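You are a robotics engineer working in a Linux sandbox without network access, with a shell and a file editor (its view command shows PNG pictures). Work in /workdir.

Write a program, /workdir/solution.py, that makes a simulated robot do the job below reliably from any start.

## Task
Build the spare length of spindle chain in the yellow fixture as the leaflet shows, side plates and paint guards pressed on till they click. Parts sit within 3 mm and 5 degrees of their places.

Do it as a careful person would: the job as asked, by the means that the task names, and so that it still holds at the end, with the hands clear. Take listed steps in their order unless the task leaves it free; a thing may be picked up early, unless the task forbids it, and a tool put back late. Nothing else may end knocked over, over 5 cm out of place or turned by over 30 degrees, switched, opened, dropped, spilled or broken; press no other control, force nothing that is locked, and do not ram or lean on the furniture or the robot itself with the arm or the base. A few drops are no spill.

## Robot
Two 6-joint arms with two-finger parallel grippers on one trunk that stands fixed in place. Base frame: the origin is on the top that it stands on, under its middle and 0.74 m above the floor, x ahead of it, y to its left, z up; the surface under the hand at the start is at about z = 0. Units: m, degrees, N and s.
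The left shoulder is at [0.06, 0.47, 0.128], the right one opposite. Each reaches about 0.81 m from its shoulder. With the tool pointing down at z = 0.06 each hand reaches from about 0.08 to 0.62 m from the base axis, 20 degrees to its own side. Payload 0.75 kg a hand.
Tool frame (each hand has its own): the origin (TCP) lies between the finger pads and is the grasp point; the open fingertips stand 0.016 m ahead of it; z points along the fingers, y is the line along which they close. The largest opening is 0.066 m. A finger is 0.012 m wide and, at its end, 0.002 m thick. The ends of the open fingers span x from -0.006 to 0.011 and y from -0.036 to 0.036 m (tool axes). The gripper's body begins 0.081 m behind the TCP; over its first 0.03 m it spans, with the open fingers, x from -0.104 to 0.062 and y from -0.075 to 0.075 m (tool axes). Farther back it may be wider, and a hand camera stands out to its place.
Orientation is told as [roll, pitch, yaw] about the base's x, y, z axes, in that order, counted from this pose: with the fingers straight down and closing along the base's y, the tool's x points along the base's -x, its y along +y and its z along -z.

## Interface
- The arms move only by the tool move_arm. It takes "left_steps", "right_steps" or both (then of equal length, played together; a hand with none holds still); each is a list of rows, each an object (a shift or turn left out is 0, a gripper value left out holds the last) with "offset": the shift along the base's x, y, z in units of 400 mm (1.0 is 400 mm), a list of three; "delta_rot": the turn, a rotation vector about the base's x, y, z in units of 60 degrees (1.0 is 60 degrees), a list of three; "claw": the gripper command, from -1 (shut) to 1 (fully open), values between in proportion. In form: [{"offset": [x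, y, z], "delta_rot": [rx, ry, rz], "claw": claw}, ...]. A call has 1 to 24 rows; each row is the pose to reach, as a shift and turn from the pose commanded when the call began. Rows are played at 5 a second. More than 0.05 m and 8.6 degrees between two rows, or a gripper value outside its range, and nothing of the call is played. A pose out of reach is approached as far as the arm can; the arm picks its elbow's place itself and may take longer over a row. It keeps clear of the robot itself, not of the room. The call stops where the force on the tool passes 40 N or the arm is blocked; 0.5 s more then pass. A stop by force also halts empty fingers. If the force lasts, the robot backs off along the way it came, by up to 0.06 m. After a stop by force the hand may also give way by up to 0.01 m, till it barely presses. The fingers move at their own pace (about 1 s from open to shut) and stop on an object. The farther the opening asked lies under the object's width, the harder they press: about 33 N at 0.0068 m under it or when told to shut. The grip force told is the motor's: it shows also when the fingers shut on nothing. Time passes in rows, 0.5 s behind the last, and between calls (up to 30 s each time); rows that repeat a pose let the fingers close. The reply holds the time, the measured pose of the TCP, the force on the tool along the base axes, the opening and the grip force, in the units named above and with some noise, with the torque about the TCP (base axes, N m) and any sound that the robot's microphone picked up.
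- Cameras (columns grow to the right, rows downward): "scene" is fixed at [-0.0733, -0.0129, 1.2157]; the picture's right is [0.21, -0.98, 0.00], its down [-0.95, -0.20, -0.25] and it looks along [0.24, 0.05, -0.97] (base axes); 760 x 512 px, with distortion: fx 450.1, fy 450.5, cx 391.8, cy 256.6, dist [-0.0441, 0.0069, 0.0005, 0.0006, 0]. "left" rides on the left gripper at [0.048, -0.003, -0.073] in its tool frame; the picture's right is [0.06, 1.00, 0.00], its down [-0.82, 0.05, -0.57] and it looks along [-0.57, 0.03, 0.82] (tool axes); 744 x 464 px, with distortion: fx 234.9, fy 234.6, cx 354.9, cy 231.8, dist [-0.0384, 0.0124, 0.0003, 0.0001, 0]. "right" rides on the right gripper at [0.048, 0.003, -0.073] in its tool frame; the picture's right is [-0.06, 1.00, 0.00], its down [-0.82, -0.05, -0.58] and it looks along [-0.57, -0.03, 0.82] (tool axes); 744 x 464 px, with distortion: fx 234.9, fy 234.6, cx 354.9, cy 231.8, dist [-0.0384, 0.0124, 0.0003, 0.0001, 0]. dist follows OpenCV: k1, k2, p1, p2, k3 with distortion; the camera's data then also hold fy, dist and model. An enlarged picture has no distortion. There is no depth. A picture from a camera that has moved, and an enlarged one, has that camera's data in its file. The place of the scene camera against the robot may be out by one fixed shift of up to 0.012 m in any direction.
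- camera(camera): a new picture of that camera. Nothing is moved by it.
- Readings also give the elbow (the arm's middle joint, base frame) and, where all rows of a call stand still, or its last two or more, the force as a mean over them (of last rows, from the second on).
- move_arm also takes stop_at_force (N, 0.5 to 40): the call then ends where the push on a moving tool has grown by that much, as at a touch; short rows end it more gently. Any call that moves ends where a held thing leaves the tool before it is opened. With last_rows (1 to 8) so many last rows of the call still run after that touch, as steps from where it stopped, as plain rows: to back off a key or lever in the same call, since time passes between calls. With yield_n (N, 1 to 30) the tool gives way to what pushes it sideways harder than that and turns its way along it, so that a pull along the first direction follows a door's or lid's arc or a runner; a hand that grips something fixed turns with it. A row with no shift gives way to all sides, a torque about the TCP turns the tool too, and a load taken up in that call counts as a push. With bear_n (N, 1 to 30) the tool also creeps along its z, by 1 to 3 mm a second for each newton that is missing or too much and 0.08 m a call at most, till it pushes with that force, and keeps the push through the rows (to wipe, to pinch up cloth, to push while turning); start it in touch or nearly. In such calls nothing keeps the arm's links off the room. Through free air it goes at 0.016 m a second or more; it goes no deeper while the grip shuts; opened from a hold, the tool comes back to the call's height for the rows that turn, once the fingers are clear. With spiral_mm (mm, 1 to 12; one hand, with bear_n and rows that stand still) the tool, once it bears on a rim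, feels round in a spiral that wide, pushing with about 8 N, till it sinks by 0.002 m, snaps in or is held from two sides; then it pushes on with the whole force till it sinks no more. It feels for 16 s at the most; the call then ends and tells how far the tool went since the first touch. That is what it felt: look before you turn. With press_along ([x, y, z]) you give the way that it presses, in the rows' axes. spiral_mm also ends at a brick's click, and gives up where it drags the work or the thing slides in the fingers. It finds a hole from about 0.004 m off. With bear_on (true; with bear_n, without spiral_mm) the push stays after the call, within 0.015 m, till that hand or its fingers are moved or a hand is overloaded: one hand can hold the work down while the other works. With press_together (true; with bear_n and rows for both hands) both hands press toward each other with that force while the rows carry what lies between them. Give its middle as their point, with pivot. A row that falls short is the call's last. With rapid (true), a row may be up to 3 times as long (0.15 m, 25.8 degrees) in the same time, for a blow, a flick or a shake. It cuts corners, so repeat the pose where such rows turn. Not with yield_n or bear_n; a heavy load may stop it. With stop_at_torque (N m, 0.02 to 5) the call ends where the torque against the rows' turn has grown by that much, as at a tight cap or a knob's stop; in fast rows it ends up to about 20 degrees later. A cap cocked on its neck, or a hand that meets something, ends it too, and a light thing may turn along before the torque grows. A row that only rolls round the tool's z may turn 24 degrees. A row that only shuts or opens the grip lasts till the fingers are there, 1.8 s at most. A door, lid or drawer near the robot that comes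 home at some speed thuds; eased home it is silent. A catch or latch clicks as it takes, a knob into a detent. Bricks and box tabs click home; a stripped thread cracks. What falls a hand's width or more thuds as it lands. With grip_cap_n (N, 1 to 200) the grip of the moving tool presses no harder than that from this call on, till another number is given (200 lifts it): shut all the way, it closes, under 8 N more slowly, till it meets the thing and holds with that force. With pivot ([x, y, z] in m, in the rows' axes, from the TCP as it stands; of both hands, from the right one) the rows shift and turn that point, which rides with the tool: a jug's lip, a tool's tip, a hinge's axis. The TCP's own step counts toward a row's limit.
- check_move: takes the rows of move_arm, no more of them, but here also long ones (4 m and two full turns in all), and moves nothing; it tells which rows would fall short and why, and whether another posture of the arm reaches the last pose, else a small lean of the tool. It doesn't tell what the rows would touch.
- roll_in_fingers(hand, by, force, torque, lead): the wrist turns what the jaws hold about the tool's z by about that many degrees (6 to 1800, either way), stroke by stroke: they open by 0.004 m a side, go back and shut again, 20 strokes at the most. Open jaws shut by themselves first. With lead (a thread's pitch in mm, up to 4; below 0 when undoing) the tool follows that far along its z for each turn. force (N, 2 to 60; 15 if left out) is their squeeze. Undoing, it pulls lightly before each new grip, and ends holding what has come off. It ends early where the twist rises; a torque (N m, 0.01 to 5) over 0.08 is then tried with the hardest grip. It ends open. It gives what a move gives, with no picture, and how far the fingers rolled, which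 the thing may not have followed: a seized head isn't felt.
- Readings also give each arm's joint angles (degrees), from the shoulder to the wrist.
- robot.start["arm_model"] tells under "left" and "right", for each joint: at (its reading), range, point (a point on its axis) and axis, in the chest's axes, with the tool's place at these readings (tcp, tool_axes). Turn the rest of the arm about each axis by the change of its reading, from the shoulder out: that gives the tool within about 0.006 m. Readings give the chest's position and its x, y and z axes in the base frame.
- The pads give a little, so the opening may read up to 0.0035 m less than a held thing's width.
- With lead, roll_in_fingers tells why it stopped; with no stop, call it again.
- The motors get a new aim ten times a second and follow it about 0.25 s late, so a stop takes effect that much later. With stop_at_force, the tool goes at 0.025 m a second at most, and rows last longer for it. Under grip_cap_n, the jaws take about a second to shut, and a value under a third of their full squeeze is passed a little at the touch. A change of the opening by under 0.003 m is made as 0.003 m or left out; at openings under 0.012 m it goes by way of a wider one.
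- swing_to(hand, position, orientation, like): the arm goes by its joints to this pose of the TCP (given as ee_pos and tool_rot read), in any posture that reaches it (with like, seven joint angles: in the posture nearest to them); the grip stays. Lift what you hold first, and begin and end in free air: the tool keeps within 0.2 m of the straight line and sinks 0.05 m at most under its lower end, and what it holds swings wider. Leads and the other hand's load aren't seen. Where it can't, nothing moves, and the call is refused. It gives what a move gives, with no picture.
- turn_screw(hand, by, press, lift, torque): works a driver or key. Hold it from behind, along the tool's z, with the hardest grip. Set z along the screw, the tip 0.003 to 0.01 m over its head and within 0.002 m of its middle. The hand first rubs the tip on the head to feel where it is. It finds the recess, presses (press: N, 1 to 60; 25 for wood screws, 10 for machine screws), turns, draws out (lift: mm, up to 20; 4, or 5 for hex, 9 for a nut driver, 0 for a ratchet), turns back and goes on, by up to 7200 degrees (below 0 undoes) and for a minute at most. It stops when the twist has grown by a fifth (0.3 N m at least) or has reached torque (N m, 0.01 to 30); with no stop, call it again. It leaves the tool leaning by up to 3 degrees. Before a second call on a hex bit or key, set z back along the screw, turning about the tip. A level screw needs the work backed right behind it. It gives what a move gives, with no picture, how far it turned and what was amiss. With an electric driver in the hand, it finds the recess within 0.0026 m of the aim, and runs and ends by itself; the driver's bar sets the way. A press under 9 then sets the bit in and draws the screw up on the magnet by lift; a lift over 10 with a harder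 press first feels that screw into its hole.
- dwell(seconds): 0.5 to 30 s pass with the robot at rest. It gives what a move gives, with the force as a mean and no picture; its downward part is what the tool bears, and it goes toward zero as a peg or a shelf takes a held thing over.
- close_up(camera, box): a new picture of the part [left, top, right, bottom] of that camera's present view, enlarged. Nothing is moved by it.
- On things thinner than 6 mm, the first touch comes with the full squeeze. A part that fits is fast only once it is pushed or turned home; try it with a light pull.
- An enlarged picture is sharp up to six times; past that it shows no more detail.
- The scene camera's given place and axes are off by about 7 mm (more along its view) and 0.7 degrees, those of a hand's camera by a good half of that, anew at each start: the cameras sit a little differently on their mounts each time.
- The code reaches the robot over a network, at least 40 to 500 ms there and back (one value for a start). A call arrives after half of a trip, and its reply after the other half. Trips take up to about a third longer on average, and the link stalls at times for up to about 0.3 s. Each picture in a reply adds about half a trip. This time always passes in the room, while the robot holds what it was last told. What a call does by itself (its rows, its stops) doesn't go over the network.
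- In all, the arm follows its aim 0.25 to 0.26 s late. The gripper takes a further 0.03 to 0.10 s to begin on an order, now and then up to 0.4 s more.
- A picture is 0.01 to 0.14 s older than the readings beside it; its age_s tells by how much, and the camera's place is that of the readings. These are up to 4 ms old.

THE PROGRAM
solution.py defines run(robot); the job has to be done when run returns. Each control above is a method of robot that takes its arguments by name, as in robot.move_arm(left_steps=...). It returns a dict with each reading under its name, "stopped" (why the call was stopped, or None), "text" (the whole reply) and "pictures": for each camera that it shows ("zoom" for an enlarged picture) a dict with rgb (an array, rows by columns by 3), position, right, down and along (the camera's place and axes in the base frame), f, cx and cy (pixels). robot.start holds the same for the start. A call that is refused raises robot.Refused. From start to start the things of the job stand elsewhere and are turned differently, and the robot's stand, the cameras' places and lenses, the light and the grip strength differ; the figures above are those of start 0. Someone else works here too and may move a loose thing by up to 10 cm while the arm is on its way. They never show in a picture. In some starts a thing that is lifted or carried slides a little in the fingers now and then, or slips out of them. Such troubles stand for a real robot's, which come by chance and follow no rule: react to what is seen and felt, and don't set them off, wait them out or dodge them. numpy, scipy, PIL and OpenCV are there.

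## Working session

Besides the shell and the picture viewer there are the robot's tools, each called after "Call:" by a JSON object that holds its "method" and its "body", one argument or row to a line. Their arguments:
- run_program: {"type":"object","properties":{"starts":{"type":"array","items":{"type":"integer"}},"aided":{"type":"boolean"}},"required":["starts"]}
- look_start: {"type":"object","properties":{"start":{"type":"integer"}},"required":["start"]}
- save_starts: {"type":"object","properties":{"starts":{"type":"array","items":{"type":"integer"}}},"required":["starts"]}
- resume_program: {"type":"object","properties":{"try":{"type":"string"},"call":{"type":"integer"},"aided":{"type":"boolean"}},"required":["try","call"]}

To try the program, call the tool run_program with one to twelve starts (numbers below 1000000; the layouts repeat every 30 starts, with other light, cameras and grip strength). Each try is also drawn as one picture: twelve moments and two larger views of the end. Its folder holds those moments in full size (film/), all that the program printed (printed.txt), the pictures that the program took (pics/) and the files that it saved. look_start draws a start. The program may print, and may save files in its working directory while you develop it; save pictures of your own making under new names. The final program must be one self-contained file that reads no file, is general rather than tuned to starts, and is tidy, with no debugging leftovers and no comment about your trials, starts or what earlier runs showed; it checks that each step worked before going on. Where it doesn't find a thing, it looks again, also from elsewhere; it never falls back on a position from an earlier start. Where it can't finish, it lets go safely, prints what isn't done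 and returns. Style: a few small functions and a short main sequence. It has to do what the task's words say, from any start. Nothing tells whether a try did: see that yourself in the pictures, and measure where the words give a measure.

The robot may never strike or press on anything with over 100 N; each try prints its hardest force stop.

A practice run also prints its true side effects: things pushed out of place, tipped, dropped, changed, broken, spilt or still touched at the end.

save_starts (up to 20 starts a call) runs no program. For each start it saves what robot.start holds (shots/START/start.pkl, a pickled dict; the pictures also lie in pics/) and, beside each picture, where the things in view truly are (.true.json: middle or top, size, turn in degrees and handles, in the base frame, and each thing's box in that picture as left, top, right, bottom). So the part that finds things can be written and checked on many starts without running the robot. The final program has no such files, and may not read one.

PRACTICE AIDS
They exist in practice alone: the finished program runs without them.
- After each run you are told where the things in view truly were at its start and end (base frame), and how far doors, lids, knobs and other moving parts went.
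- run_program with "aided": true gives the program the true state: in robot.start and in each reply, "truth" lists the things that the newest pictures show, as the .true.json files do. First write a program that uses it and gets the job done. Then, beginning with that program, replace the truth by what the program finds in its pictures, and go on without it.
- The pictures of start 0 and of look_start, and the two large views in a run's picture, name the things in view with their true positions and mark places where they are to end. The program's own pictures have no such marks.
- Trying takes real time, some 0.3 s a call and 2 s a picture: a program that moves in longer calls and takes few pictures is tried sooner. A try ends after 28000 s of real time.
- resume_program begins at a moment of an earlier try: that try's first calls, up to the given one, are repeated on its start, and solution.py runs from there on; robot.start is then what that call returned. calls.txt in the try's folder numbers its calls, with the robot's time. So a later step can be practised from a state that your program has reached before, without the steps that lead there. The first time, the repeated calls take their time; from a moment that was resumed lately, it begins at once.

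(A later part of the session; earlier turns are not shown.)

Call:
{"method": "run_program", "body": {
  "starts": [0,1,3,4,5,8,9,11,12,14,17,19]
}}

```text
start 0: the program ran to its end; ended at 1356 s after 777 calls; force stops 0; side effects: none; picture: runs/017_start0/film.png
truly, at the start (base frame, m): pin link middle [0.056, 0.164, 0.023], turned -39.0 degrees; pin link middle [0.365, 0.145, 0.023], turned -176.0 degrees; pin link middle [0.122, 0.191, 0.023], turned -75.0 degrees; roller link middle [0.33, 0.03, 0.009], turned -71.0 degrees; roller link middle [0.318, 0.327, 0.009], turned -17.0 degrees; roller link middle [0.339, 0.222, 0.009], turned -78.0 degrees; roller link middle [0.541, -0.021, 0.009], turned -106.0 degrees; black spindle middle [0.444, 0.11, 0.077], turned 88.0 degrees; silver spindle middle [0.437, -0.09, 0.089], turned 88.0 degrees; black spindle middle [0.443, 0.06, 0.077], turned 88.0 degrees; black spindle middle [0.441, 0.01, 0.077], turned 88.0 degrees; silver spindle middle [0.436, -0.14, 0.089], turned 88.0 degrees; black spindle middle [0.439, -0.04, 0.077], turned 88.0 degrees; side plate middle [0.23, -0.137, 0.022], turned -77.0 degrees; side plate middle [0.274, -0.127, 0.022], turned -77.0 degrees; side plate middle [0.319, -0.117, 0.022], turned -77.0 degrees
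truly, at the end (base frame, m): pin link middle [0.258, 0.09, 0.035], turned 90.0 degrees; pin link middle [0.258, 0.16, 0.035], turned -90.0 degrees; roller link middle [0.258, 0.195, 0.024], turned -89.0 degrees; roller link middle [0.258, 0.055, 0.024], turned -90.0 degrees; roller link middle [0.258, 0.125, 0.024], turned -90.0 degrees; roller link middle [0.258, -0.015, 0.024], turned -90.0 degrees; black spindle middle [0.259, 0.177, 0.103], turned 53.0 degrees; silver spindle middle [0.259, 0.142, 0.115], turned 172.0 degrees; black spindle middle [0.259, 0.073, 0.103], turned 19.0 degrees; black spindle middle [0.259, 0.107, 0.103], turned 46.0 degrees; silver spindle middle [0.259, 0.038, 0.115], turned 164.0 degrees; black spindle middle [0.259, 0.003, 0.103], turned 88.0 degrees; side plate middle [0.259, 0.02, 0.035], turned -90.0 degrees; side plate middle [0.258, 0.09, 0.035], turned -90.0 degrees; side plate middle [0.258, 0.16, 0.035], turned 90.0 degrees; paint guard middle [0.259, 0.003, 0.175], turned -167.0 degrees
Trying again: a silver spindle does not go in
Trying again: a paint guard is not where it was
Trying again: a paint guard is not where it was
Trying again: a paint guard does not go in
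The chain is built.

start 1: the program ran to its end; ended at 1041 s after 630 calls; force stops 0; side effects: none; picture: runs/017_start1/film.png
truly, at the start (base frame, m): pin link middle [0.17, 0.048, 0.023], turned 111.0 degrees; pin link middle [0.318, 0.362, 0.023], turned -31.0 degrees; pin link middle [0.234, 0.355, 0.023], turned -151.0 degrees; roller link middle [0.346, 0.277, 0.009], turned -34.0 degrees; roller link middle [0.142, 0.147, 0.009], turned -113.0 degrees; roller link middle [0.335, 0.434, 0.009], turned 89.0 degrees; roller link middle [0.38, 0.372, 0.009], turned 62.0 degrees; black spindle middle [0.388, 0.148, 0.077], turned 88.0 degrees; silver spindle middle [0.381, -0.052, 0.089], turned 88.0 degrees; black spindle middle [0.386, 0.098, 0.077], turned 88.0 degrees; black spindle middle [0.384, 0.048, 0.077], turned 88.0 degrees; silver spindle middle [0.379, -0.102, 0.089], turned 88.0 degrees; black spindle middle [0.382, -0.002, 0.077], turned 88.0 degrees; side plate middle [0.181, -0.129, 0.022], turned -82.0 degrees; side plate middle [0.227, -0.122, 0.022], turned -82.0 degrees; side plate middle [0.272, -0.115, 0.022], turned -82.0 degrees
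truly, at the end (base frame, m): pin link middle [0.258, 0.09, 0.035], turned 91.0 degrees; pin link middle [0.258, 0.161, 0.035], turned 89.0 degrees; pin link middle [0.258, 0.019, 0.035], turned 90.0 degrees; roller link middle [0.258, 0.055, 0.024], turned -90.0 degrees; roller link middle [0.258, 0.196, 0.024], turned -90.0 degrees; roller link middle [0.258, -0.016, 0.024], turned 89.0 degrees; roller link middle [0.258, 0.125, 0.024], turned -91.0 degrees; black spindle middle [0.258, 0.072, 0.103], turned 79.0 degrees; silver spindle middle [0.257, 0.143, 0.115], turned 116.0 degrees; black spindle middle [0.258, 0.178, 0.103], turned -3.0 degrees; black spindle middle [0.257, 0.107, 0.103], turned -58.0 degrees; silver spindle middle [0.259, 0.037, 0.115], turned 78.0 degrees; black spindle middle [0.258, 0.001, 0.103], turned 98.0 degrees; side plate middle [0.258, 0.019, 0.035], turned -91.0 degrees; side plate middle [0.258, 0.161, 0.035], turned -91.0 degrees; side plate middle [0.258, 0.09, 0.035], turned -89.0 degrees
Trying again: a roller link is not where it was
Trying again: a black spindle sits askew in the fingers
Trying again: a paint guard has not clicked
Trying again: a paint guard has not clicked
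Trying again: a paint guard has not clicked
Trying again: a paint guard has not clicked
Trying again: a paint guard has not clicked
Trying again: a paint guard has not clicked
Trying again: a paint guard has not clicked
Trying again: a paint guard has not clicked
Trying again: a paint guard has not clicked
Not done: 3 x paint guard

start 3: the program ran to its end; ended at 1191 s after 656 calls; force stops 0; side effects: none; picture: runs/017_start3/film.png
truly, at the start (base frame, m): pin link middle [0.161, 0.027, 0.023], turned -29.0 degrees; pin link middle [0.45, 0.156, 0.023], turned 9.0 degrees; pin link middle [0.435, 0.212, 0.023], turned 95.0 degrees; roller link middle [0.091, 0.164, 0.009], turned 2.0 degrees; roller link middle [0.261, 0.235, 0.009], turned -36.0 degrees; roller link middle [0.343, 0.068, 0.009], turned -88.0 degrees; roller link middle [0.188, 0.239, 0.009], turned -92.0 degrees; black spindle middle [0.447, 0.047, 0.077], turned 81.0 degrees; silver spindle middle [0.416, -0.151, 0.089], turned 81.0 degrees; black spindle middle [0.439, -0.003, 0.077], turned 81.0 degrees; black spindle middle [0.431, -0.052, 0.077], turned 81.0 degrees; silver spindle middle [0.408, -0.2, 0.089], turned 81.0 degrees; black spindle middle [0.424, -0.102, 0.077], turned 81.0 degrees; side plate middle [0.163, -0.175, 0.022], turned -104.0 degrees; side plate middle [0.208, -0.186, 0.022], turned -104.0 degrees; side plate middle [0.253, -0.197, 0.022], turned -104.0 degrees
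truly, at the end (base frame, m): pin link middle [0.258, 0.111, 0.035], turned 89.0 degrees; pin link middle [0.258, -0.03, 0.035], turned -89.0 degrees; pin link middle [0.258, 0.04, 0.035], turned -89.0 degrees; roller link middle [0.258, 0.146, 0.024], turned -90.0 degrees; roller link middle [0.258, 0.075, 0.024], turned -90.0 degrees; roller link middle [0.258, 0.005, 0.024], turned -92.0 degrees; roller link middle [0.258, -0.065, 0.024], turned -91.0 degrees; black spindle middle [0.259, 0.128, 0.103], turned 24.0 degrees; silver spindle middle [0.258, 0.093, 0.115], turned 44.0 degrees; black spindle middle [0.259, 0.023, 0.103], turned 122.0 degrees; black spindle middle [0.259, 0.058, 0.103], turned 71.0 degrees; silver spindle middle [0.258, -0.012, 0.115], turned 75.0 degrees; black spindle middle [0.259, -0.047, 0.103], turned -178.0 degrees; side plate middle [0.258, -0.03, 0.035], turned -89.0 degrees; side plate middle [0.258, 0.111, 0.035], turned 89.0 degrees; side plate middle [0.258, 0.04, 0.035], turned -90.0 degrees
Trying again: the right arm stopped: stopped in row 6 (right hand): the held thing left the tool; the commanded pose is now the measured one
Trying again: a side plate is not where it was
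Trying again: a paint guard is not where it was
Trying again: a paint guard has not clicked
The chain is built.

start 4: the program ran to its end; ended at 1378 s after 773 calls; force stops 0; side effects: none; picture: runs/017_start4/film.png
truly, at the start (base frame, m): pin link middle [0.234, 0.278, 0.023], turned -112.0 degrees; pin link middle [0.202, -0.065, 0.023], turned -34.0 degrees; pin link middle [0.167, 0.304, 0.023], turned -171.0 degrees; roller link middle [0.249, 0.193, 0.009], turned 125.0 degrees; roller link middle [0.159, 0.009, 0.009], turned 112.0 degrees; roller link middle [0.143, 0.134, 0.009], turned -168.0 degrees; roller link middle [0.34, 0.015, 0.009], turned 36.0 degrees; black spindle middle [0.413, -0.017, 0.077], turned 91.0 degrees; silver spindle middle [0.417, -0.217, 0.089], turned 91.0 degrees; black spindle middle [0.414, -0.067, 0.077], turned 91.0 degrees; black spindle middle [0.415, -0.117, 0.077], turned 91.0 degrees; silver spindle middle [0.418, -0.267, 0.089], turned 91.0 degrees; black spindle middle [0.416, -0.167, 0.077], turned 91.0 degrees; side plate middle [0.101, -0.225, 0.022], turned -99.0 degrees; side plate middle [0.146, -0.232, 0.022], turned -99.0 degrees; side plate middle [0.192, -0.239, 0.022], turned -99.0 degrees
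truly, at the end (base frame, m): pin link middle [0.258, 0.06, 0.035], turned -90.0 degrees; pin link middle [0.258, -0.08, 0.035], turned -90.0 degrees; pin link middle [0.258, -0.01, 0.035], turned 91.0 degrees; roller link middle [0.258, 0.025, 0.024], turned 90.0 degrees; roller link middle [0.258, 0.096, 0.024], turned 90.0 degrees; roller link middle [0.258, -0.045, 0.024], turned 91.0 degrees; roller link middle [0.258, -0.116, 0.024], turned 89.0 degrees; black spindle middle [0.258, 0.077, 0.103], turned 38.0 degrees; silver spindle middle [0.258, 0.043, 0.115], turned 74.0 degrees; black spindle middle [0.259, -0.027, 0.103], turned 136.0 degrees; black spindle middle [0.258, 0.008, 0.103], turned 65.0 degrees; silver spindle middle [0.259, -0.063, 0.115], turned 104.0 degrees; black spindle middle [0.259, -0.098, 0.103], turned 107.0 degrees; side plate middle [0.258, -0.01, 0.035], turned -89.0 degrees; side plate middle [0.258, 0.06, 0.035], turned -91.0 degrees; side plate middle [0.258, -0.08, 0.035], turned -91.0 degrees
Trying again: a roller link is not where it was
Trying again: a paint guard does not go in
Trying again: a paint guard does not go in
Trying again: a paint guard does not go in
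Trying again: a paint guard has not clicked
The chain is built.

start 5: the program ran to its end; ended at 1286 s after 714 calls; force stops 0; side effects: none; picture: runs/017_start5/film.png
truly, at the start (base frame, m): pin link middle [0.134, 0.234, 0.023], turned -129.0 degrees; pin link middle [0.418, 0.066, 0.023], turned -28.0 degrees; pin link middle [0.34, -0.143, 0.023], turned 61.0 degrees; roller link middle [0.33, 0.017, 0.009], turned 71.0 degrees; roller link middle [0.22, 0.312, 0.009], turned -113.0 degrees; roller link middle [0.29, 0.349, 0.009], turned 46.0 degrees; roller link middle [0.338, 0.271, 0.009], turned 94.0 degrees; black spindle middle [0.443, -0.032, 0.077], turned 87.0 degrees; silver spindle middle [0.432, -0.232, 0.089], turned 87.0 degrees; black spindle middle [0.44, -0.082, 0.077], turned 87.0 degrees; black spindle middle [0.437, -0.132, 0.077], turned 87.0 degrees; silver spindle middle [0.429, -0.282, 0.089], turned 87.0 degrees; black spindle middle [0.434, -0.182, 0.077], turned 87.0 degrees; side plate middle [0.251, -0.248, 0.022], turned -89.0 degrees; side plate middle [0.297, -0.247, 0.022], turned -89.0 degrees; side plate middle [0.343, -0.245, 0.022], turned -89.0 degrees
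truly, at the end (base frame, m): pin link middle [0.258, -0.01, 0.035], turned 91.0 degrees; pin link middle [0.258, 0.061, 0.035], turned 90.0 degrees; pin link middle [0.258, -0.08, 0.035], turned -89.0 degrees; roller link middle [0.258, 0.025, 0.024], turned 89.0 degrees; roller link middle [0.258, -0.115, 0.024], turned 90.0 degrees; roller link middle [0.258, -0.045, 0.024], turned -91.0 degrees; roller link middle [0.258, 0.096, 0.024], turned 91.0 degrees; black spindle middle [0.258, 0.078, 0.103], turned 21.0 degrees; silver spindle middle [0.258, -0.063, 0.115], turned 135.0 degrees; black spindle middle [0.259, -0.028, 0.103], turned 131.0 degrees; black spindle middle [0.258, 0.008, 0.103], turned 135.0 degrees; silver spindle middle [0.258, 0.043, 0.115], turned -165.0 degrees; black spindle middle [0.259, -0.097, 0.103], turned 102.0 degrees; side plate middle [0.258, -0.01, 0.035], turned -90.0 degrees; side plate middle [0.258, -0.08, 0.035], turned -90.0 degrees; side plate middle [0.258, 0.061, 0.035], turned 90.0 degrees
Trying again: the left arm stopped: stopped in row 13 (left hand): the held thing left the tool; the commanded pose is now the measured one
Trying again: a roller link is not where it was
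Trying again: a paint guard has not clicked
The chain is built.

start 8: the program ran to its end; ended at 1211 s after 654 calls; force stops 1, the hardest at 41 N; side effects: none; picture: runs/017_start8/film.png
truly, at the start (base frame, m): pin link middle [0.379, 0.262, 0.023], turned -41.0 degrees; pin link middle [0.115, 0.213, 0.023], turned -40.0 degrees; pin link middle [0.138, 0.013, 0.023], turned -171.0 degrees; roller link middle [0.311, -0.048, 0.009], turned 86.0 degrees; roller link middle [0.141, -0.039, 0.009], turned -140.0 degrees; roller link middle [0.261, 0.229, 0.009], turned 84.0 degrees; roller link middle [0.437, 0.068, 0.009], turned -80.0 degrees; black spindle middle [0.407, -0.045, 0.077], turned 99.0 degrees; silver spindle middle [0.44, -0.242, 0.089], turned 99.0 degrees; black spindle middle [0.415, -0.094, 0.077], turned 99.0 degrees; black spindle middle [0.424, -0.143, 0.077], turned 99.0 degrees; silver spindle middle [0.448, -0.291, 0.089], turned 99.0 degrees; black spindle middle [0.432, -0.192, 0.077], turned 99.0 degrees; side plate middle [0.228, -0.266, 0.022], turned -87.0 degrees; side plate middle [0.274, -0.264, 0.022], turned -87.0 degrees; side plate middle [0.32, -0.261, 0.022], turned -87.0 degrees
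truly, at the end (base frame, m): pin link middle [0.258, -0.01, 0.035], turned -90.0 degrees; pin link middle [0.258, -0.08, 0.035], turned -90.0 degrees; pin link middle [0.258, 0.061, 0.035], turned -91.0 degrees; roller link middle [0.258, -0.045, 0.024], turned 90.0 degrees; roller link middle [0.258, -0.115, 0.024], turned -91.0 degrees; roller link middle [0.259, 0.096, 0.024], turned 91.0 degrees; roller link middle [0.258, 0.026, 0.024], turned -90.0 degrees; black spindle middle [0.259, 0.078, 0.103], turned 36.0 degrees; silver spindle middle [0.259, -0.062, 0.115], turned 138.0 degrees; black spindle middle [0.258, -0.027, 0.103], turned 142.0 degrees; black spindle middle [0.258, 0.008, 0.103], turned 123.0 degrees; silver spindle middle [0.258, 0.043, 0.115], turned 165.0 degrees; black spindle middle [0.259, -0.097, 0.103], turned 120.0 degrees; side plate middle [0.258, -0.01, 0.035], turned -90.0 degrees; side plate middle [0.258, 0.061, 0.035], turned -91.0 degrees; side plate middle [0.258, -0.08, 0.035], turned -90.0 degrees
Trying again: the left arm stopped: stopped in row 6 (left hand): the held thing left the tool; the commanded pose is now the measured one
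Trying again: a silver spindle is not where it was
The chain is built.

start 9: the program ran to its end; ended at 482 s after 276 calls; force stops 0; side effects: ch plate2 is still touched; picture: runs/017_start9/film.png
truly, at the start (base frame, m): pin link middle [0.07, 0.294, 0.023], turned 114.0 degrees; pin link middle [0.354, 0.259, 0.023], turned 10.0 degrees; pin link middle [0.121, 0.197, 0.023], turned 138.0 degrees; roller link middle [0.33, 0.315, 0.009], turned -30.0 degrees; roller link middle [0.363, 0.167, 0.009], turned -105.0 degrees; roller link middle [0.198, 0.387, 0.009], turned -46.0 degrees; roller link middle [0.347, 0.087, 0.009], turned 26.0 degrees; black spindle middle [0.436, 0.135, 0.077], turned 92.0 degrees; silver spindle middle [0.444, -0.064, 0.089], turned 92.0 degrees; black spindle middle [0.438, 0.086, 0.077], turned 92.0 degrees; black spindle middle [0.44, 0.036, 0.077], turned 92.0 degrees; silver spindle middle [0.446, -0.114, 0.089], turned 92.0 degrees; black spindle middle [0.442, -0.014, 0.077], turned 92.0 degrees; side plate middle [0.247, -0.14, 0.022], turned -105.0 degrees; side plate middle [0.292, -0.152, 0.022], turned -105.0 degrees; side plate middle [0.336, -0.163, 0.022], turned -105.0 degrees
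truly, at the end (base frame, m): pin link middle [0.258, 0.02, 0.035], turned 90.0 degrees; pin link middle [0.258, 0.091, 0.035], turned 90.0 degrees; pin link middle [0.258, 0.161, 0.035], turned -91.0 degrees; roller link middle [0.259, 0.056, 0.024], turned -90.0 degrees; roller link middle [0.258, 0.196, 0.024], turned 90.0 degrees; roller link middle [0.258, -0.015, 0.024], turned 89.0 degrees; roller link middle [0.258, 0.126, 0.024], turned 91.0 degrees; black spindle middle [0.436, 0.135, 0.077], turned 92.0 degrees; silver spindle middle [0.444, -0.064, 0.089], turned 92.0 degrees; black spindle middle [0.438, 0.086, 0.077], turned 92.0 degrees; black spindle middle [0.44, 0.036, 0.077], turned 92.0 degrees; silver spindle middle [0.446, -0.114, 0.089], turned 92.0 degrees; black spindle middle [0.442, -0.014, 0.077], turned 92.0 degrees; side plate middle [0.247, -0.14, 0.022], turned -105.0 degrees; side plate middle [0.258, 0.02, 0.035], turned -90.0 degrees; side plate middle [0.259, 0.083, 0.12], turned -90.0 degrees
Trying again: a side plate does not go in
Trying again: no place to lay a side plate down
Trying again: no place to lay a side plate down
Trying again: no place to lay a side plate down
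Trying again: no place to lay a side plate down
Trying again: no place to lay a side plate down
Trying again: no place to lay a side plate down
Trying again: no place to lay a side plate down
Trying again: no place to lay a side plate down
Trying again: no place to lay a side plate down
Trying again: no place to lay a side plate down
Trying again: no place to lay a side plate down
Trying again: no place to lay a side plate down
Not done: 2 x side plate, 2 x silver spindle, 4 x black spindle, 4 x paint guard

start 11: the program ran to its end; ended at 1305 s after 652 calls; force stops 1, the hardest at 41 N; side effects: none; picture: runs/017_start11/film.png
truly, at the start (base frame, m): pin link middle [0.14, -0.01, 0.023], turned 133.0 degrees; pin link middle [0.446, 0.265, 0.023], turned -120.0 degrees; pin link middle [0.401, 0.167, 0.023], turned -2.0 degrees; roller link middle [0.364, 0.083, 0.009], turned 2.0 degrees; roller link middle [0.431, 0.101, 0.009], turned 136.0 degrees; roller link middle [0.217, 0.25, 0.009], turned 50.0 degrees; roller link middle [0.22, 0.169, 0.009], turned 85.0 degrees; black spindle middle [0.439, 0.035, 0.077], turned 89.0 degrees; silver spindle middle [0.434, -0.165, 0.089], turned 89.0 degrees; black spindle middle [0.438, -0.015, 0.077], turned 89.0 degrees; black spindle middle [0.436, -0.065, 0.077], turned 89.0 degrees; silver spindle middle [0.433, -0.215, 0.089], turned 89.0 degrees; black spindle middle [0.435, -0.115, 0.077], turned 89.0 degrees; side plate middle [0.167, -0.26, 0.022], turned -90.0 degrees; side plate middle [0.213, -0.259, 0.022], turned -90.0 degrees; side plate middle [0.259, -0.259, 0.022], turned -90.0 degrees
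truly, at the end (base frame, m): pin link middle [0.258, -0.08, 0.035], turned 90.0 degrees; pin link middle [0.258, -0.01, 0.035], turned -90.0 degrees; pin link middle [0.258, 0.06, 0.035], turned 91.0 degrees; roller link middle [0.258, 0.096, 0.024], turned -90.0 degrees; roller link middle [0.258, -0.116, 0.024], turned 90.0 degrees; roller link middle [0.258, -0.045, 0.024], turned 88.0 degrees; roller link middle [0.259, 0.025, 0.024], turned 90.0 degrees; black spindle middle [0.258, 0.078, 0.103], turned 38.0 degrees; silver spindle middle [0.258, 0.043, 0.115], turned 171.0 degrees; black spindle middle [0.259, -0.028, 0.103], turned 134.0 degrees; black spindle middle [0.259, 0.007, 0.103], turned 93.0 degrees; silver spindle middle [0.257, -0.063, 0.115], turned 31.0 degrees; black spindle middle [0.257, -0.097, 0.103], turned -175.0 degrees; side plate middle [0.258, -0.08, 0.035], turned -90.0 degrees; side plate middle [0.258, 0.06, 0.035], turned 92.0 degrees; side plate middle [0.258, -0.01, 0.035], turned -91.0 degrees
Trying again: a side plate is not where it was
Trying again: a side plate is not where it was
Trying again: a paint guard has not clicked
The chain is built.

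start 12: the program ran to its end; ended at 1158 s after 694 calls; force stops 0; side effects: none; picture: runs/017_start12/film.png
truly, at the start (base frame, m): pin link middle [0.341, 0.071, 0.023], turned -130.0 degrees; pin link middle [0.136, 0.163, 0.023], turned 2.0 degrees; pin link middle [0.185, 0.114, 0.023], turned 50.0 degrees; roller link middle [0.269, 0.234, 0.009], turned 179.0 degrees; roller link middle [0.301, 0.319, 0.009], turned 85.0 degrees; roller link middle [0.297, 0.178, 0.009], turned -47.0 degrees; roller link middle [0.358, -0.007, 0.009], turned 16.0 degrees; black spindle middle [0.425, 0.011, 0.077], turned 91.0 degrees; silver spindle middle [0.43, -0.188, 0.089], turned 91.0 degrees; black spindle middle [0.426, -0.039, 0.077], turned 91.0 degrees; black spindle middle [0.427, -0.088, 0.077], turned 91.0 degrees; silver spindle middle [0.431, -0.238, 0.089], turned 91.0 degrees; black spindle middle [0.428, -0.138, 0.077], turned 91.0 degrees; side plate middle [0.119, -0.224, 0.022], turned -96.0 degrees; side plate middle [0.165, -0.228, 0.022], turned -96.0 degrees; side plate middle [0.211, -0.233, 0.022], turned -96.0 degrees
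truly, at the end (base frame, m): pin link middle [0.258, -0.081, 0.035], turned -90.0 degrees; roller link middle [0.258, 0.025, 0.024], turned 89.0 degrees; roller link middle [0.258, -0.045, 0.024], turned 90.0 degrees; roller link middle [0.258, 0.096, 0.024], turned -90.0 degrees; roller link middle [0.258, -0.116, 0.024], turned -91.0 degrees; black spindle middle [0.258, 0.078, 0.103], turned 31.0 degrees; silver spindle middle [0.259, 0.043, 0.115], turned 81.0 degrees; black spindle middle [0.258, -0.028, 0.103], turned 135.0 degrees; black spindle middle [0.259, 0.007, 0.103], turned 83.0 degrees; silver spindle middle [0.259, -0.063, 0.115], turned 42.0 degrees; black spindle middle [0.259, -0.098, 0.103], turned 110.0 degrees; side plate middle [0.259, -0.01, 0.035], turned -90.0 degrees; side plate middle [0.258, 0.061, 0.035], turned -91.0 degrees; side plate middle [0.258, -0.081, 0.035], turned -91.0 degrees; paint guard middle [0.258, -0.028, 0.174], turned 157.0 degrees; paint guard middle [0.259, -0.098, 0.175], turned -34.0 degrees
Trying again: a paint guard has not clicked
Trying again: a paint guard has not clicked
Trying again: a paint guard has not clicked
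Trying again: a paint guard has not clicked
Trying again: a paint guard has not clicked
The chain is built.

start 14: the program ran to its end; ended at 625 s after 323 calls; force stops 0; side effects: none; picture: runs/017_start14/film.png
truly, at the start (base frame, m): pin link middle [0.399, 0.132, 0.023], turned -37.0 degrees; pin link middle [0.053, 0.133, 0.023], turned 132.0 degrees; pin link middle [0.389, 0.273, 0.023], turned -170.0 degrees; roller link middle [0.127, 0.262, 0.009], turned -4.0 degrees; roller link middle [0.194, -0.139, 0.009], turned -67.0 degrees; roller link middle [0.38, 0.015, 0.009], turned 84.0 degrees; roller link middle [0.171, 0.113, 0.009], turned -90.0 degrees; black spindle middle [0.433, 0.063, 0.077], turned 92.0 degrees; silver spindle middle [0.438, -0.137, 0.089], turned 92.0 degrees; black spindle middle [0.434, 0.013, 0.077], turned 92.0 degrees; black spindle middle [0.435, -0.037, 0.077], turned 92.0 degrees; silver spindle middle [0.44, -0.187, 0.089], turned 92.0 degrees; black spindle middle [0.437, -0.087, 0.077], turned 92.0 degrees; side plate middle [0.218, -0.276, 0.022], turned -69.0 degrees; side plate middle [0.261, -0.26, 0.022], turned -69.0 degrees; side plate middle [0.304, -0.244, 0.022], turned -69.0 degrees
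truly, at the end (base frame, m): pin link middle [0.258, -0.08, 0.035], turned 90.0 degrees; pin link middle [0.258, -0.01, 0.035], turned 90.0 degrees; pin link middle [0.258, 0.06, 0.035], turned -90.0 degrees; roller link middle [0.258, -0.045, 0.024], turned 91.0 degrees; roller link middle [0.259, -0.115, 0.024], turned -91.0 degrees; roller link middle [0.258, 0.025, 0.024], turned 90.0 degrees; roller link middle [0.257, 0.095, 0.024], turned -91.0 degrees; black spindle middle [0.433, 0.063, 0.077], turned 92.0 degrees; silver spindle middle [0.438, -0.137, 0.089], turned 92.0 degrees; black spindle middle [0.434, 0.013, 0.077], turned 92.0 degrees; black spindle middle [0.435, -0.037, 0.077], turned 92.0 degrees; silver spindle middle [0.44, -0.187, 0.089], turned 92.0 degrees; black spindle middle [0.437, -0.087, 0.077], turned 92.0 degrees; side plate middle [0.258, -0.01, 0.035], turned 91.0 degrees; side plate middle [0.258, -0.08, 0.035], turned -90.0 degrees; side plate middle [0.309, -0.173, 0.002], turned -80.0 degrees
Trying again: a roller link is not where it was
Trying again: the right arm stopped: stopped in row 5 (right hand): the held thing left the tool; the commanded pose is now the measured one
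Trying again: a side plate is not where it was
Trying again: no hand can bring a side plate to its place
Trying again: no hand can bring a side plate to its place
Trying again: no hand can bring a side plate to its place
Trying again: no hand can bring a side plate to its place
Trying again: no hand can bring a side plate to its place
Trying again: no hand can bring a side plate to its place
Trying again: no hand can bring a side plate to its place
Not done: 1 x side plate, 2 x silver spindle, 4 x black spindle, 4 x paint guard

start 17: the program ran to its end; ended at 1006 s after 616 calls; force stops 0; side effects: none; picture: runs/017_start17/film.png
truly, at the start (base frame, m): pin link middle [0.155, 0.172, 0.023], turned -102.0 degrees; pin link middle [0.313, -0.104, 0.023], turned 93.0 degrees; pin link middle [0.177, -0.043, 0.023], turned -174.0 degrees; roller link middle [0.428, 0.243, 0.009], turned -43.0 degrees; roller link middle [0.154, -0.139, 0.009], turned 177.0 degrees; roller link middle [0.334, 0.334, 0.009], turned -49.0 degrees; roller link middle [0.14, 0.108, 0.009], turned -40.0 degrees; black spindle middle [0.398, 0.119, 0.077], turned 97.0 degrees; silver spindle middle [0.422, -0.08, 0.089], turned 97.0 degrees; black spindle middle [0.404, 0.069, 0.077], turned 97.0 degrees; black spindle middle [0.41, 0.019, 0.077], turned 97.0 degrees; silver spindle middle [0.428, -0.13, 0.089], turned 97.0 degrees; black spindle middle [0.416, -0.03, 0.077], turned 97.0 degrees; side plate middle [0.103, -0.225, 0.022], turned -85.0 degrees; side plate middle [0.149, -0.221, 0.022], turned -85.0 degrees; side plate middle [0.194, -0.216, 0.022], turned -85.0 degrees
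truly, at the end (base frame, m): pin link middle [0.258, 0.061, 0.035], turned -90.0 degrees; pin link middle [0.258, -0.01, 0.035], turned -89.0 degrees; pin link middle [0.258, -0.081, 0.035], turned 92.0 degrees; roller link middle [0.258, 0.025, 0.024], turned -89.0 degrees; roller link middle [0.258, -0.116, 0.024], turned -91.0 degrees; roller link middle [0.258, -0.045, 0.024], turned -91.0 degrees; roller link middle [0.258, 0.096, 0.024], turned -90.0 degrees; black spindle middle [0.257, 0.078, 0.103], turned 77.0 degrees; silver spindle middle [0.257, 0.043, 0.115], turned 106.0 degrees; black spindle middle [0.259, -0.027, 0.103], turned 111.0 degrees; black spindle middle [0.258, 0.007, 0.103], turned -55.0 degrees; silver spindle middle [0.257, -0.063, 0.115], turned 46.0 degrees; black spindle middle [0.259, -0.098, 0.103], turned 144.0 degrees; side plate middle [0.258, -0.081, 0.035], turned -89.0 degrees; side plate middle [0.258, -0.01, 0.035], turned -89.0 degrees; side plate middle [0.258, 0.061, 0.035], turned -90.0 degrees
Trying again: a black spindle sits askew in the fingers
The chain is built.

start 19: the program ran to its end; ended at 1565 s after 700 calls; force stops 0; side effects: none; picture: runs/017_start19/film.png
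truly, at the start (base frame, m): pin link middle [0.351, 0.068, 0.023], turned 171.0 degrees; pin link middle [0.31, 0.19, 0.023], turned -155.0 degrees; pin link middle [0.169, -0.05, 0.023], turned -89.0 degrees; roller link middle [0.226, 0.211, 0.009], turned -156.0 degrees; roller link middle [0.374, 0.197, 0.009], turned -100.0 degrees; roller link middle [0.28, 0.321, 0.009], turned -86.0 degrees; roller link middle [0.332, -0.061, 0.009], turned 73.0 degrees; black spindle middle [0.425, -0.039, 0.077], turned 87.0 degrees; silver spindle middle [0.414, -0.239, 0.089], turned 87.0 degrees; black spindle middle [0.422, -0.089, 0.077], turned 87.0 degrees; black spindle middle [0.419, -0.139, 0.077], turned 87.0 degrees; silver spindle middle [0.411, -0.289, 0.089], turned 87.0 degrees; black spindle middle [0.416, -0.189, 0.077], turned 87.0 degrees; side plate middle [0.17, -0.202, 0.022], turned -102.0 degrees; side plate middle [0.215, -0.211, 0.022], turned -102.0 degrees; side plate middle [0.26, -0.221, 0.022], turned -102.0 degrees
truly, at the end (base frame, m): pin link middle [0.258, -0.01, 0.035], turned -90.0 degrees; pin link middle [0.258, 0.06, 0.035], turned -89.0 degrees; pin link middle [0.258, -0.08, 0.035], turned -90.0 degrees; roller link middle [0.259, -0.045, 0.024], turned 89.0 degrees; roller link middle [0.258, 0.096, 0.024], turned -89.0 degrees; roller link middle [0.258, 0.025, 0.024], turned -90.0 degrees; roller link middle [0.258, -0.115, 0.024], turned 90.0 degrees; black spindle middle [0.425, -0.039, 0.077], turned 87.0 degrees; silver spindle middle [0.414, -0.239, 0.089], turned 87.0 degrees; black spindle middle [0.422, -0.089, 0.077], turned 87.0 degrees; black spindle middle [0.419, -0.139, 0.077], turned 87.0 degrees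; silver spindle middle [0.411, -0.289, 0.089], turned 87.0 degrees; black spindle middle [0.416, -0.189, 0.077], turned 87.0 degrees; side plate middle [0.258, 0.06, 0.036], turned -90.0 degrees; side plate middle [0.258, -0.01, 0.035], turned -90.0 degrees; side plate middle [0.258, -0.08, 0.035], turned -90.0 degrees
Trying again: a roller link is not where it was
Trying again: row 3 steps farther than a row can; nothing moved
Trying again: a side plate is not seen in its place
Trying again: a side plate is not to be found
Trying again: a side plate is not to be found
Trying again: a side plate is not to be found
Trying again: a side plate is not to be found
Trying again: a side plate is not to be found
Trying again: a side plate is not to be found
Trying again: a side plate is not to be found
Trying again: a side plate is not to be found
Not done: 1 x side plate, 2 x silver spindle, 4 x black spindle, 4 x paint guard
```

```bash
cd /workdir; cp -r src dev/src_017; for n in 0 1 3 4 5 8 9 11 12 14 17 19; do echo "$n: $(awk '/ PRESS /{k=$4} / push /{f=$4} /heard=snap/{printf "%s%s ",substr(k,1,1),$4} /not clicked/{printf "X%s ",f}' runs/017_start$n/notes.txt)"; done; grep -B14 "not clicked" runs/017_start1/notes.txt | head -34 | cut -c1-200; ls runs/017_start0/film
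```

```text
0: s15 s25 s15 p20 p25 p25 p33 
1: s20 s15 s10 p29 X29 X29 X29 X25 X25 X25 X25 X29 X29 
3: s15 s15 s10 p33 p29 p25 X39 p36 
4: s25 s20 s10 p39 p20 p20 X29 p36 
5: s15 s25 s15 p29 p20 X36 p25 p39 
8: s25 s15 s15 p29 p25 p46 p25 
9: s20 
11: s25 s10 s10 p33 p29 X39 p46 p29 
12: s20 s20 s20 p20 p33 p25 X36 X46 X36 X36 X29 p20 
14: s25 s15 
17: s20 s20 s15 p20 p25 p20 p36 
19: s20 s15 
493 833s   seat 0.70
493 833s measure seat=[0.4 -1.0 -0.5 0.2 -0.2 0.3] off=[-0.4 -0.4 0.6 -0.6 0.1 -0.5]
496 837s   tip 0.90 [1.1 -0.1 0.0 -0.1 -0.0 -0.0]
496 837s   seat 0.66
496 837s PLACED paint guard 0.54 off=[-0.6 -0.1 1.0 -0.0 -1.5 0.3]
496 837s PRESS paint guard left 1.86 [-66.8 23.7 -29.6 1.1 86.0 -6.6] [0.0 3.3 2.5 -0.7 1.7 -0.0]
498 840s spot paint guard 0.51 step=[1.4 -0.1 1.4 -0.5 0.0 0.0]
500 842s spot paint guard 0.51 step=[0.1 0.0 0.1 -0.3 0.1 0.0]
502 846s   settle miss=[0.0 0.4 2.6] q=[0.8 -0.6 -3.8 -1.5 3.9 1.2]
504 849s push 10 off=[3.2 3.8 2.5 -1.0 0.7 0.2] F=[0.9 -1.0 5.4] heard=None stop=None
505 850s push 15 off=[4.1 5.4 2.5 -1.4 0.9 0.2] F=[0.8 -1.7 8.9] heard=None stop=None
506 851s push 20 off=[6.1 8.1 2.7 -2.2 1.4 0.3] F=[-0.2 0.3 12.8] heard=None stop=None
507 852s push 25 off=[6.8 10.5 2.9 -2.8 1.5 0.3] F=[-0.5 0.3 15.8] heard=None stop=None
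508 854s push 29 off=[7.1 12.4 3.0 -3.4 1.5 0.4] F=[0.5 0.0 20.6] heard=None stop=None
510 856s TROUBLE a paint guard has not clicked
511 860s PRESS paint guard left 1.86 [-66.8 23.7 -29.6 1.1 86.0 -6.6] [0.0 3.3 2.5 -0.7 1.7 -0.0]
513 863s spot paint guard 0.49 step=[1.0 -0.7 1.3 -0.5 0.1 -0.0]
515 864s spot paint guard 0.51 step=[0.4 0.2 0.2 -0.4 0.1 0.0]
517 868s   settle miss=[-0.1 1.0 1.0] q=[0.4 -1.5 0.4 -0.1 1.7 -0.1]
519 871s push 10 off=[4.3 4.1 2.4 -1.1 0.8 0.1] F=[0.4 -0.4 6.2] heard=None stop=None
520 872s push 15 off=[5.5 5.8 2.6 -1.6 0.8 0.1] F=[1.0 -1.9 9.4] heard=None stop=None
521 874s push 20 off=[6.5 8.0 2.6 -2.3 1.1 0.2] F=[0.2 -1.0 14.0] heard=None stop=None
522 875s push 25 off=[7.2 10.6 2.8 -3.0 1.2 0.2] F=[1.4 -0.3 18.1] heard=None stop=None
523 876s push 29 off=[8.3 13.4 3.0 -3.6 1.5 0.2] F=[0.5 1.6 21.2] heard=None stop=None
525 879s TROUBLE a paint guard has not clicked
526 882s PRESS paint guard left 1.86 [-66.8 23.7 -29.6 1.1 86.0 -6.6] [0.0 3.3 2.5 -0.7 1.7 -0.0]
528 885s spot paint guard 0.50 step=[0.4 -0.9 1.3 -0.5 0.1 0.0]
530 887s spot paint guard 0.51 step=[0.6 0.2 0.1 -0.3 -0.1 0.0]
532 891s   settle miss=[0.6 0.3 2.5] q=[1.3 0.6 -5.7 -1.4 5.1 1.7]
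533 893s   settle miss=[-0.9 -0.2 -1.1] q=[-2.1 -1.1 4.0 2.7 -3.3 -5.0]
535 896s push 10 off=[3.9 2.5 2.0 -1.1 -0.2 -0.1] F=[0.4 -0.7 8.2] heard=None stop=None
536 897s push 15 off=[6.4 5.0 1.9 -1.9 0.5 -0.0] F=[0.0 2.0 9.1] heard=None stop=None
537 898s push 20 off=[7.0 7.5 2.2 -2.6 0.6 0.0] F=[-0.5 0.7 15.9] heard=None stop=None
538 900s push 25 off=[7.1 8.9 2.5 -3.0 0.8 0.0] F=[0.6 0.2 19.8] heard=None stop=None
00_0s.png
01_45s.png
02_97s.png
03_155s.png
04_221s.png
05_309s.png
06_477s.png
07_656s.png
08_856s.png
09_1020s.png
10_1191s.png
11_1356s.png
```

View /workdir/runs/017_start0/film.png

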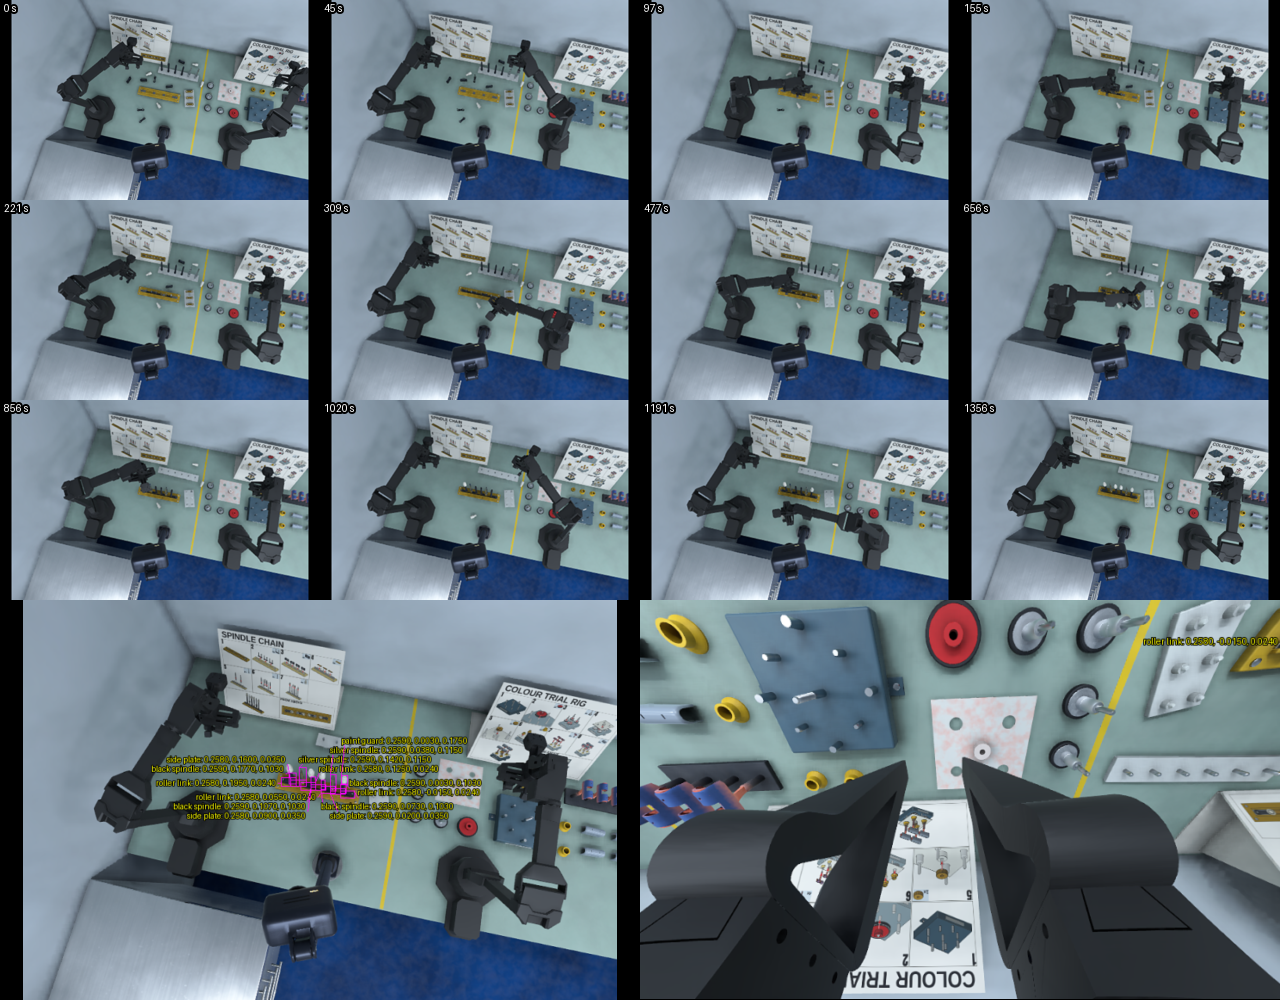

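```bash
cd /workdir && wc -l src/*.py && ls runs | tail -20
```

```text
  119 src/a_geo.py
   51 src/b_kin.py
  127 src/b_parts.py
   10 src/build.py
  210 src/c_see.py
  157 src/d_hand.py
  109 src/e_plan.py
  115 src/f_cell.py
  143 src/g_find.py
  146 src/h_take.py
  132 src/i_set.py
  100 src/j_main.py
 1419 total
014_start16
014_start42
014_start72
015_start12
016_start1
016_start12
016_start2
016_start9
017_start0
017_start1
017_start11
017_start12
017_start14
017_start17
017_start19
017_start3
017_start4
017_start5
017_start8
017_start9
```

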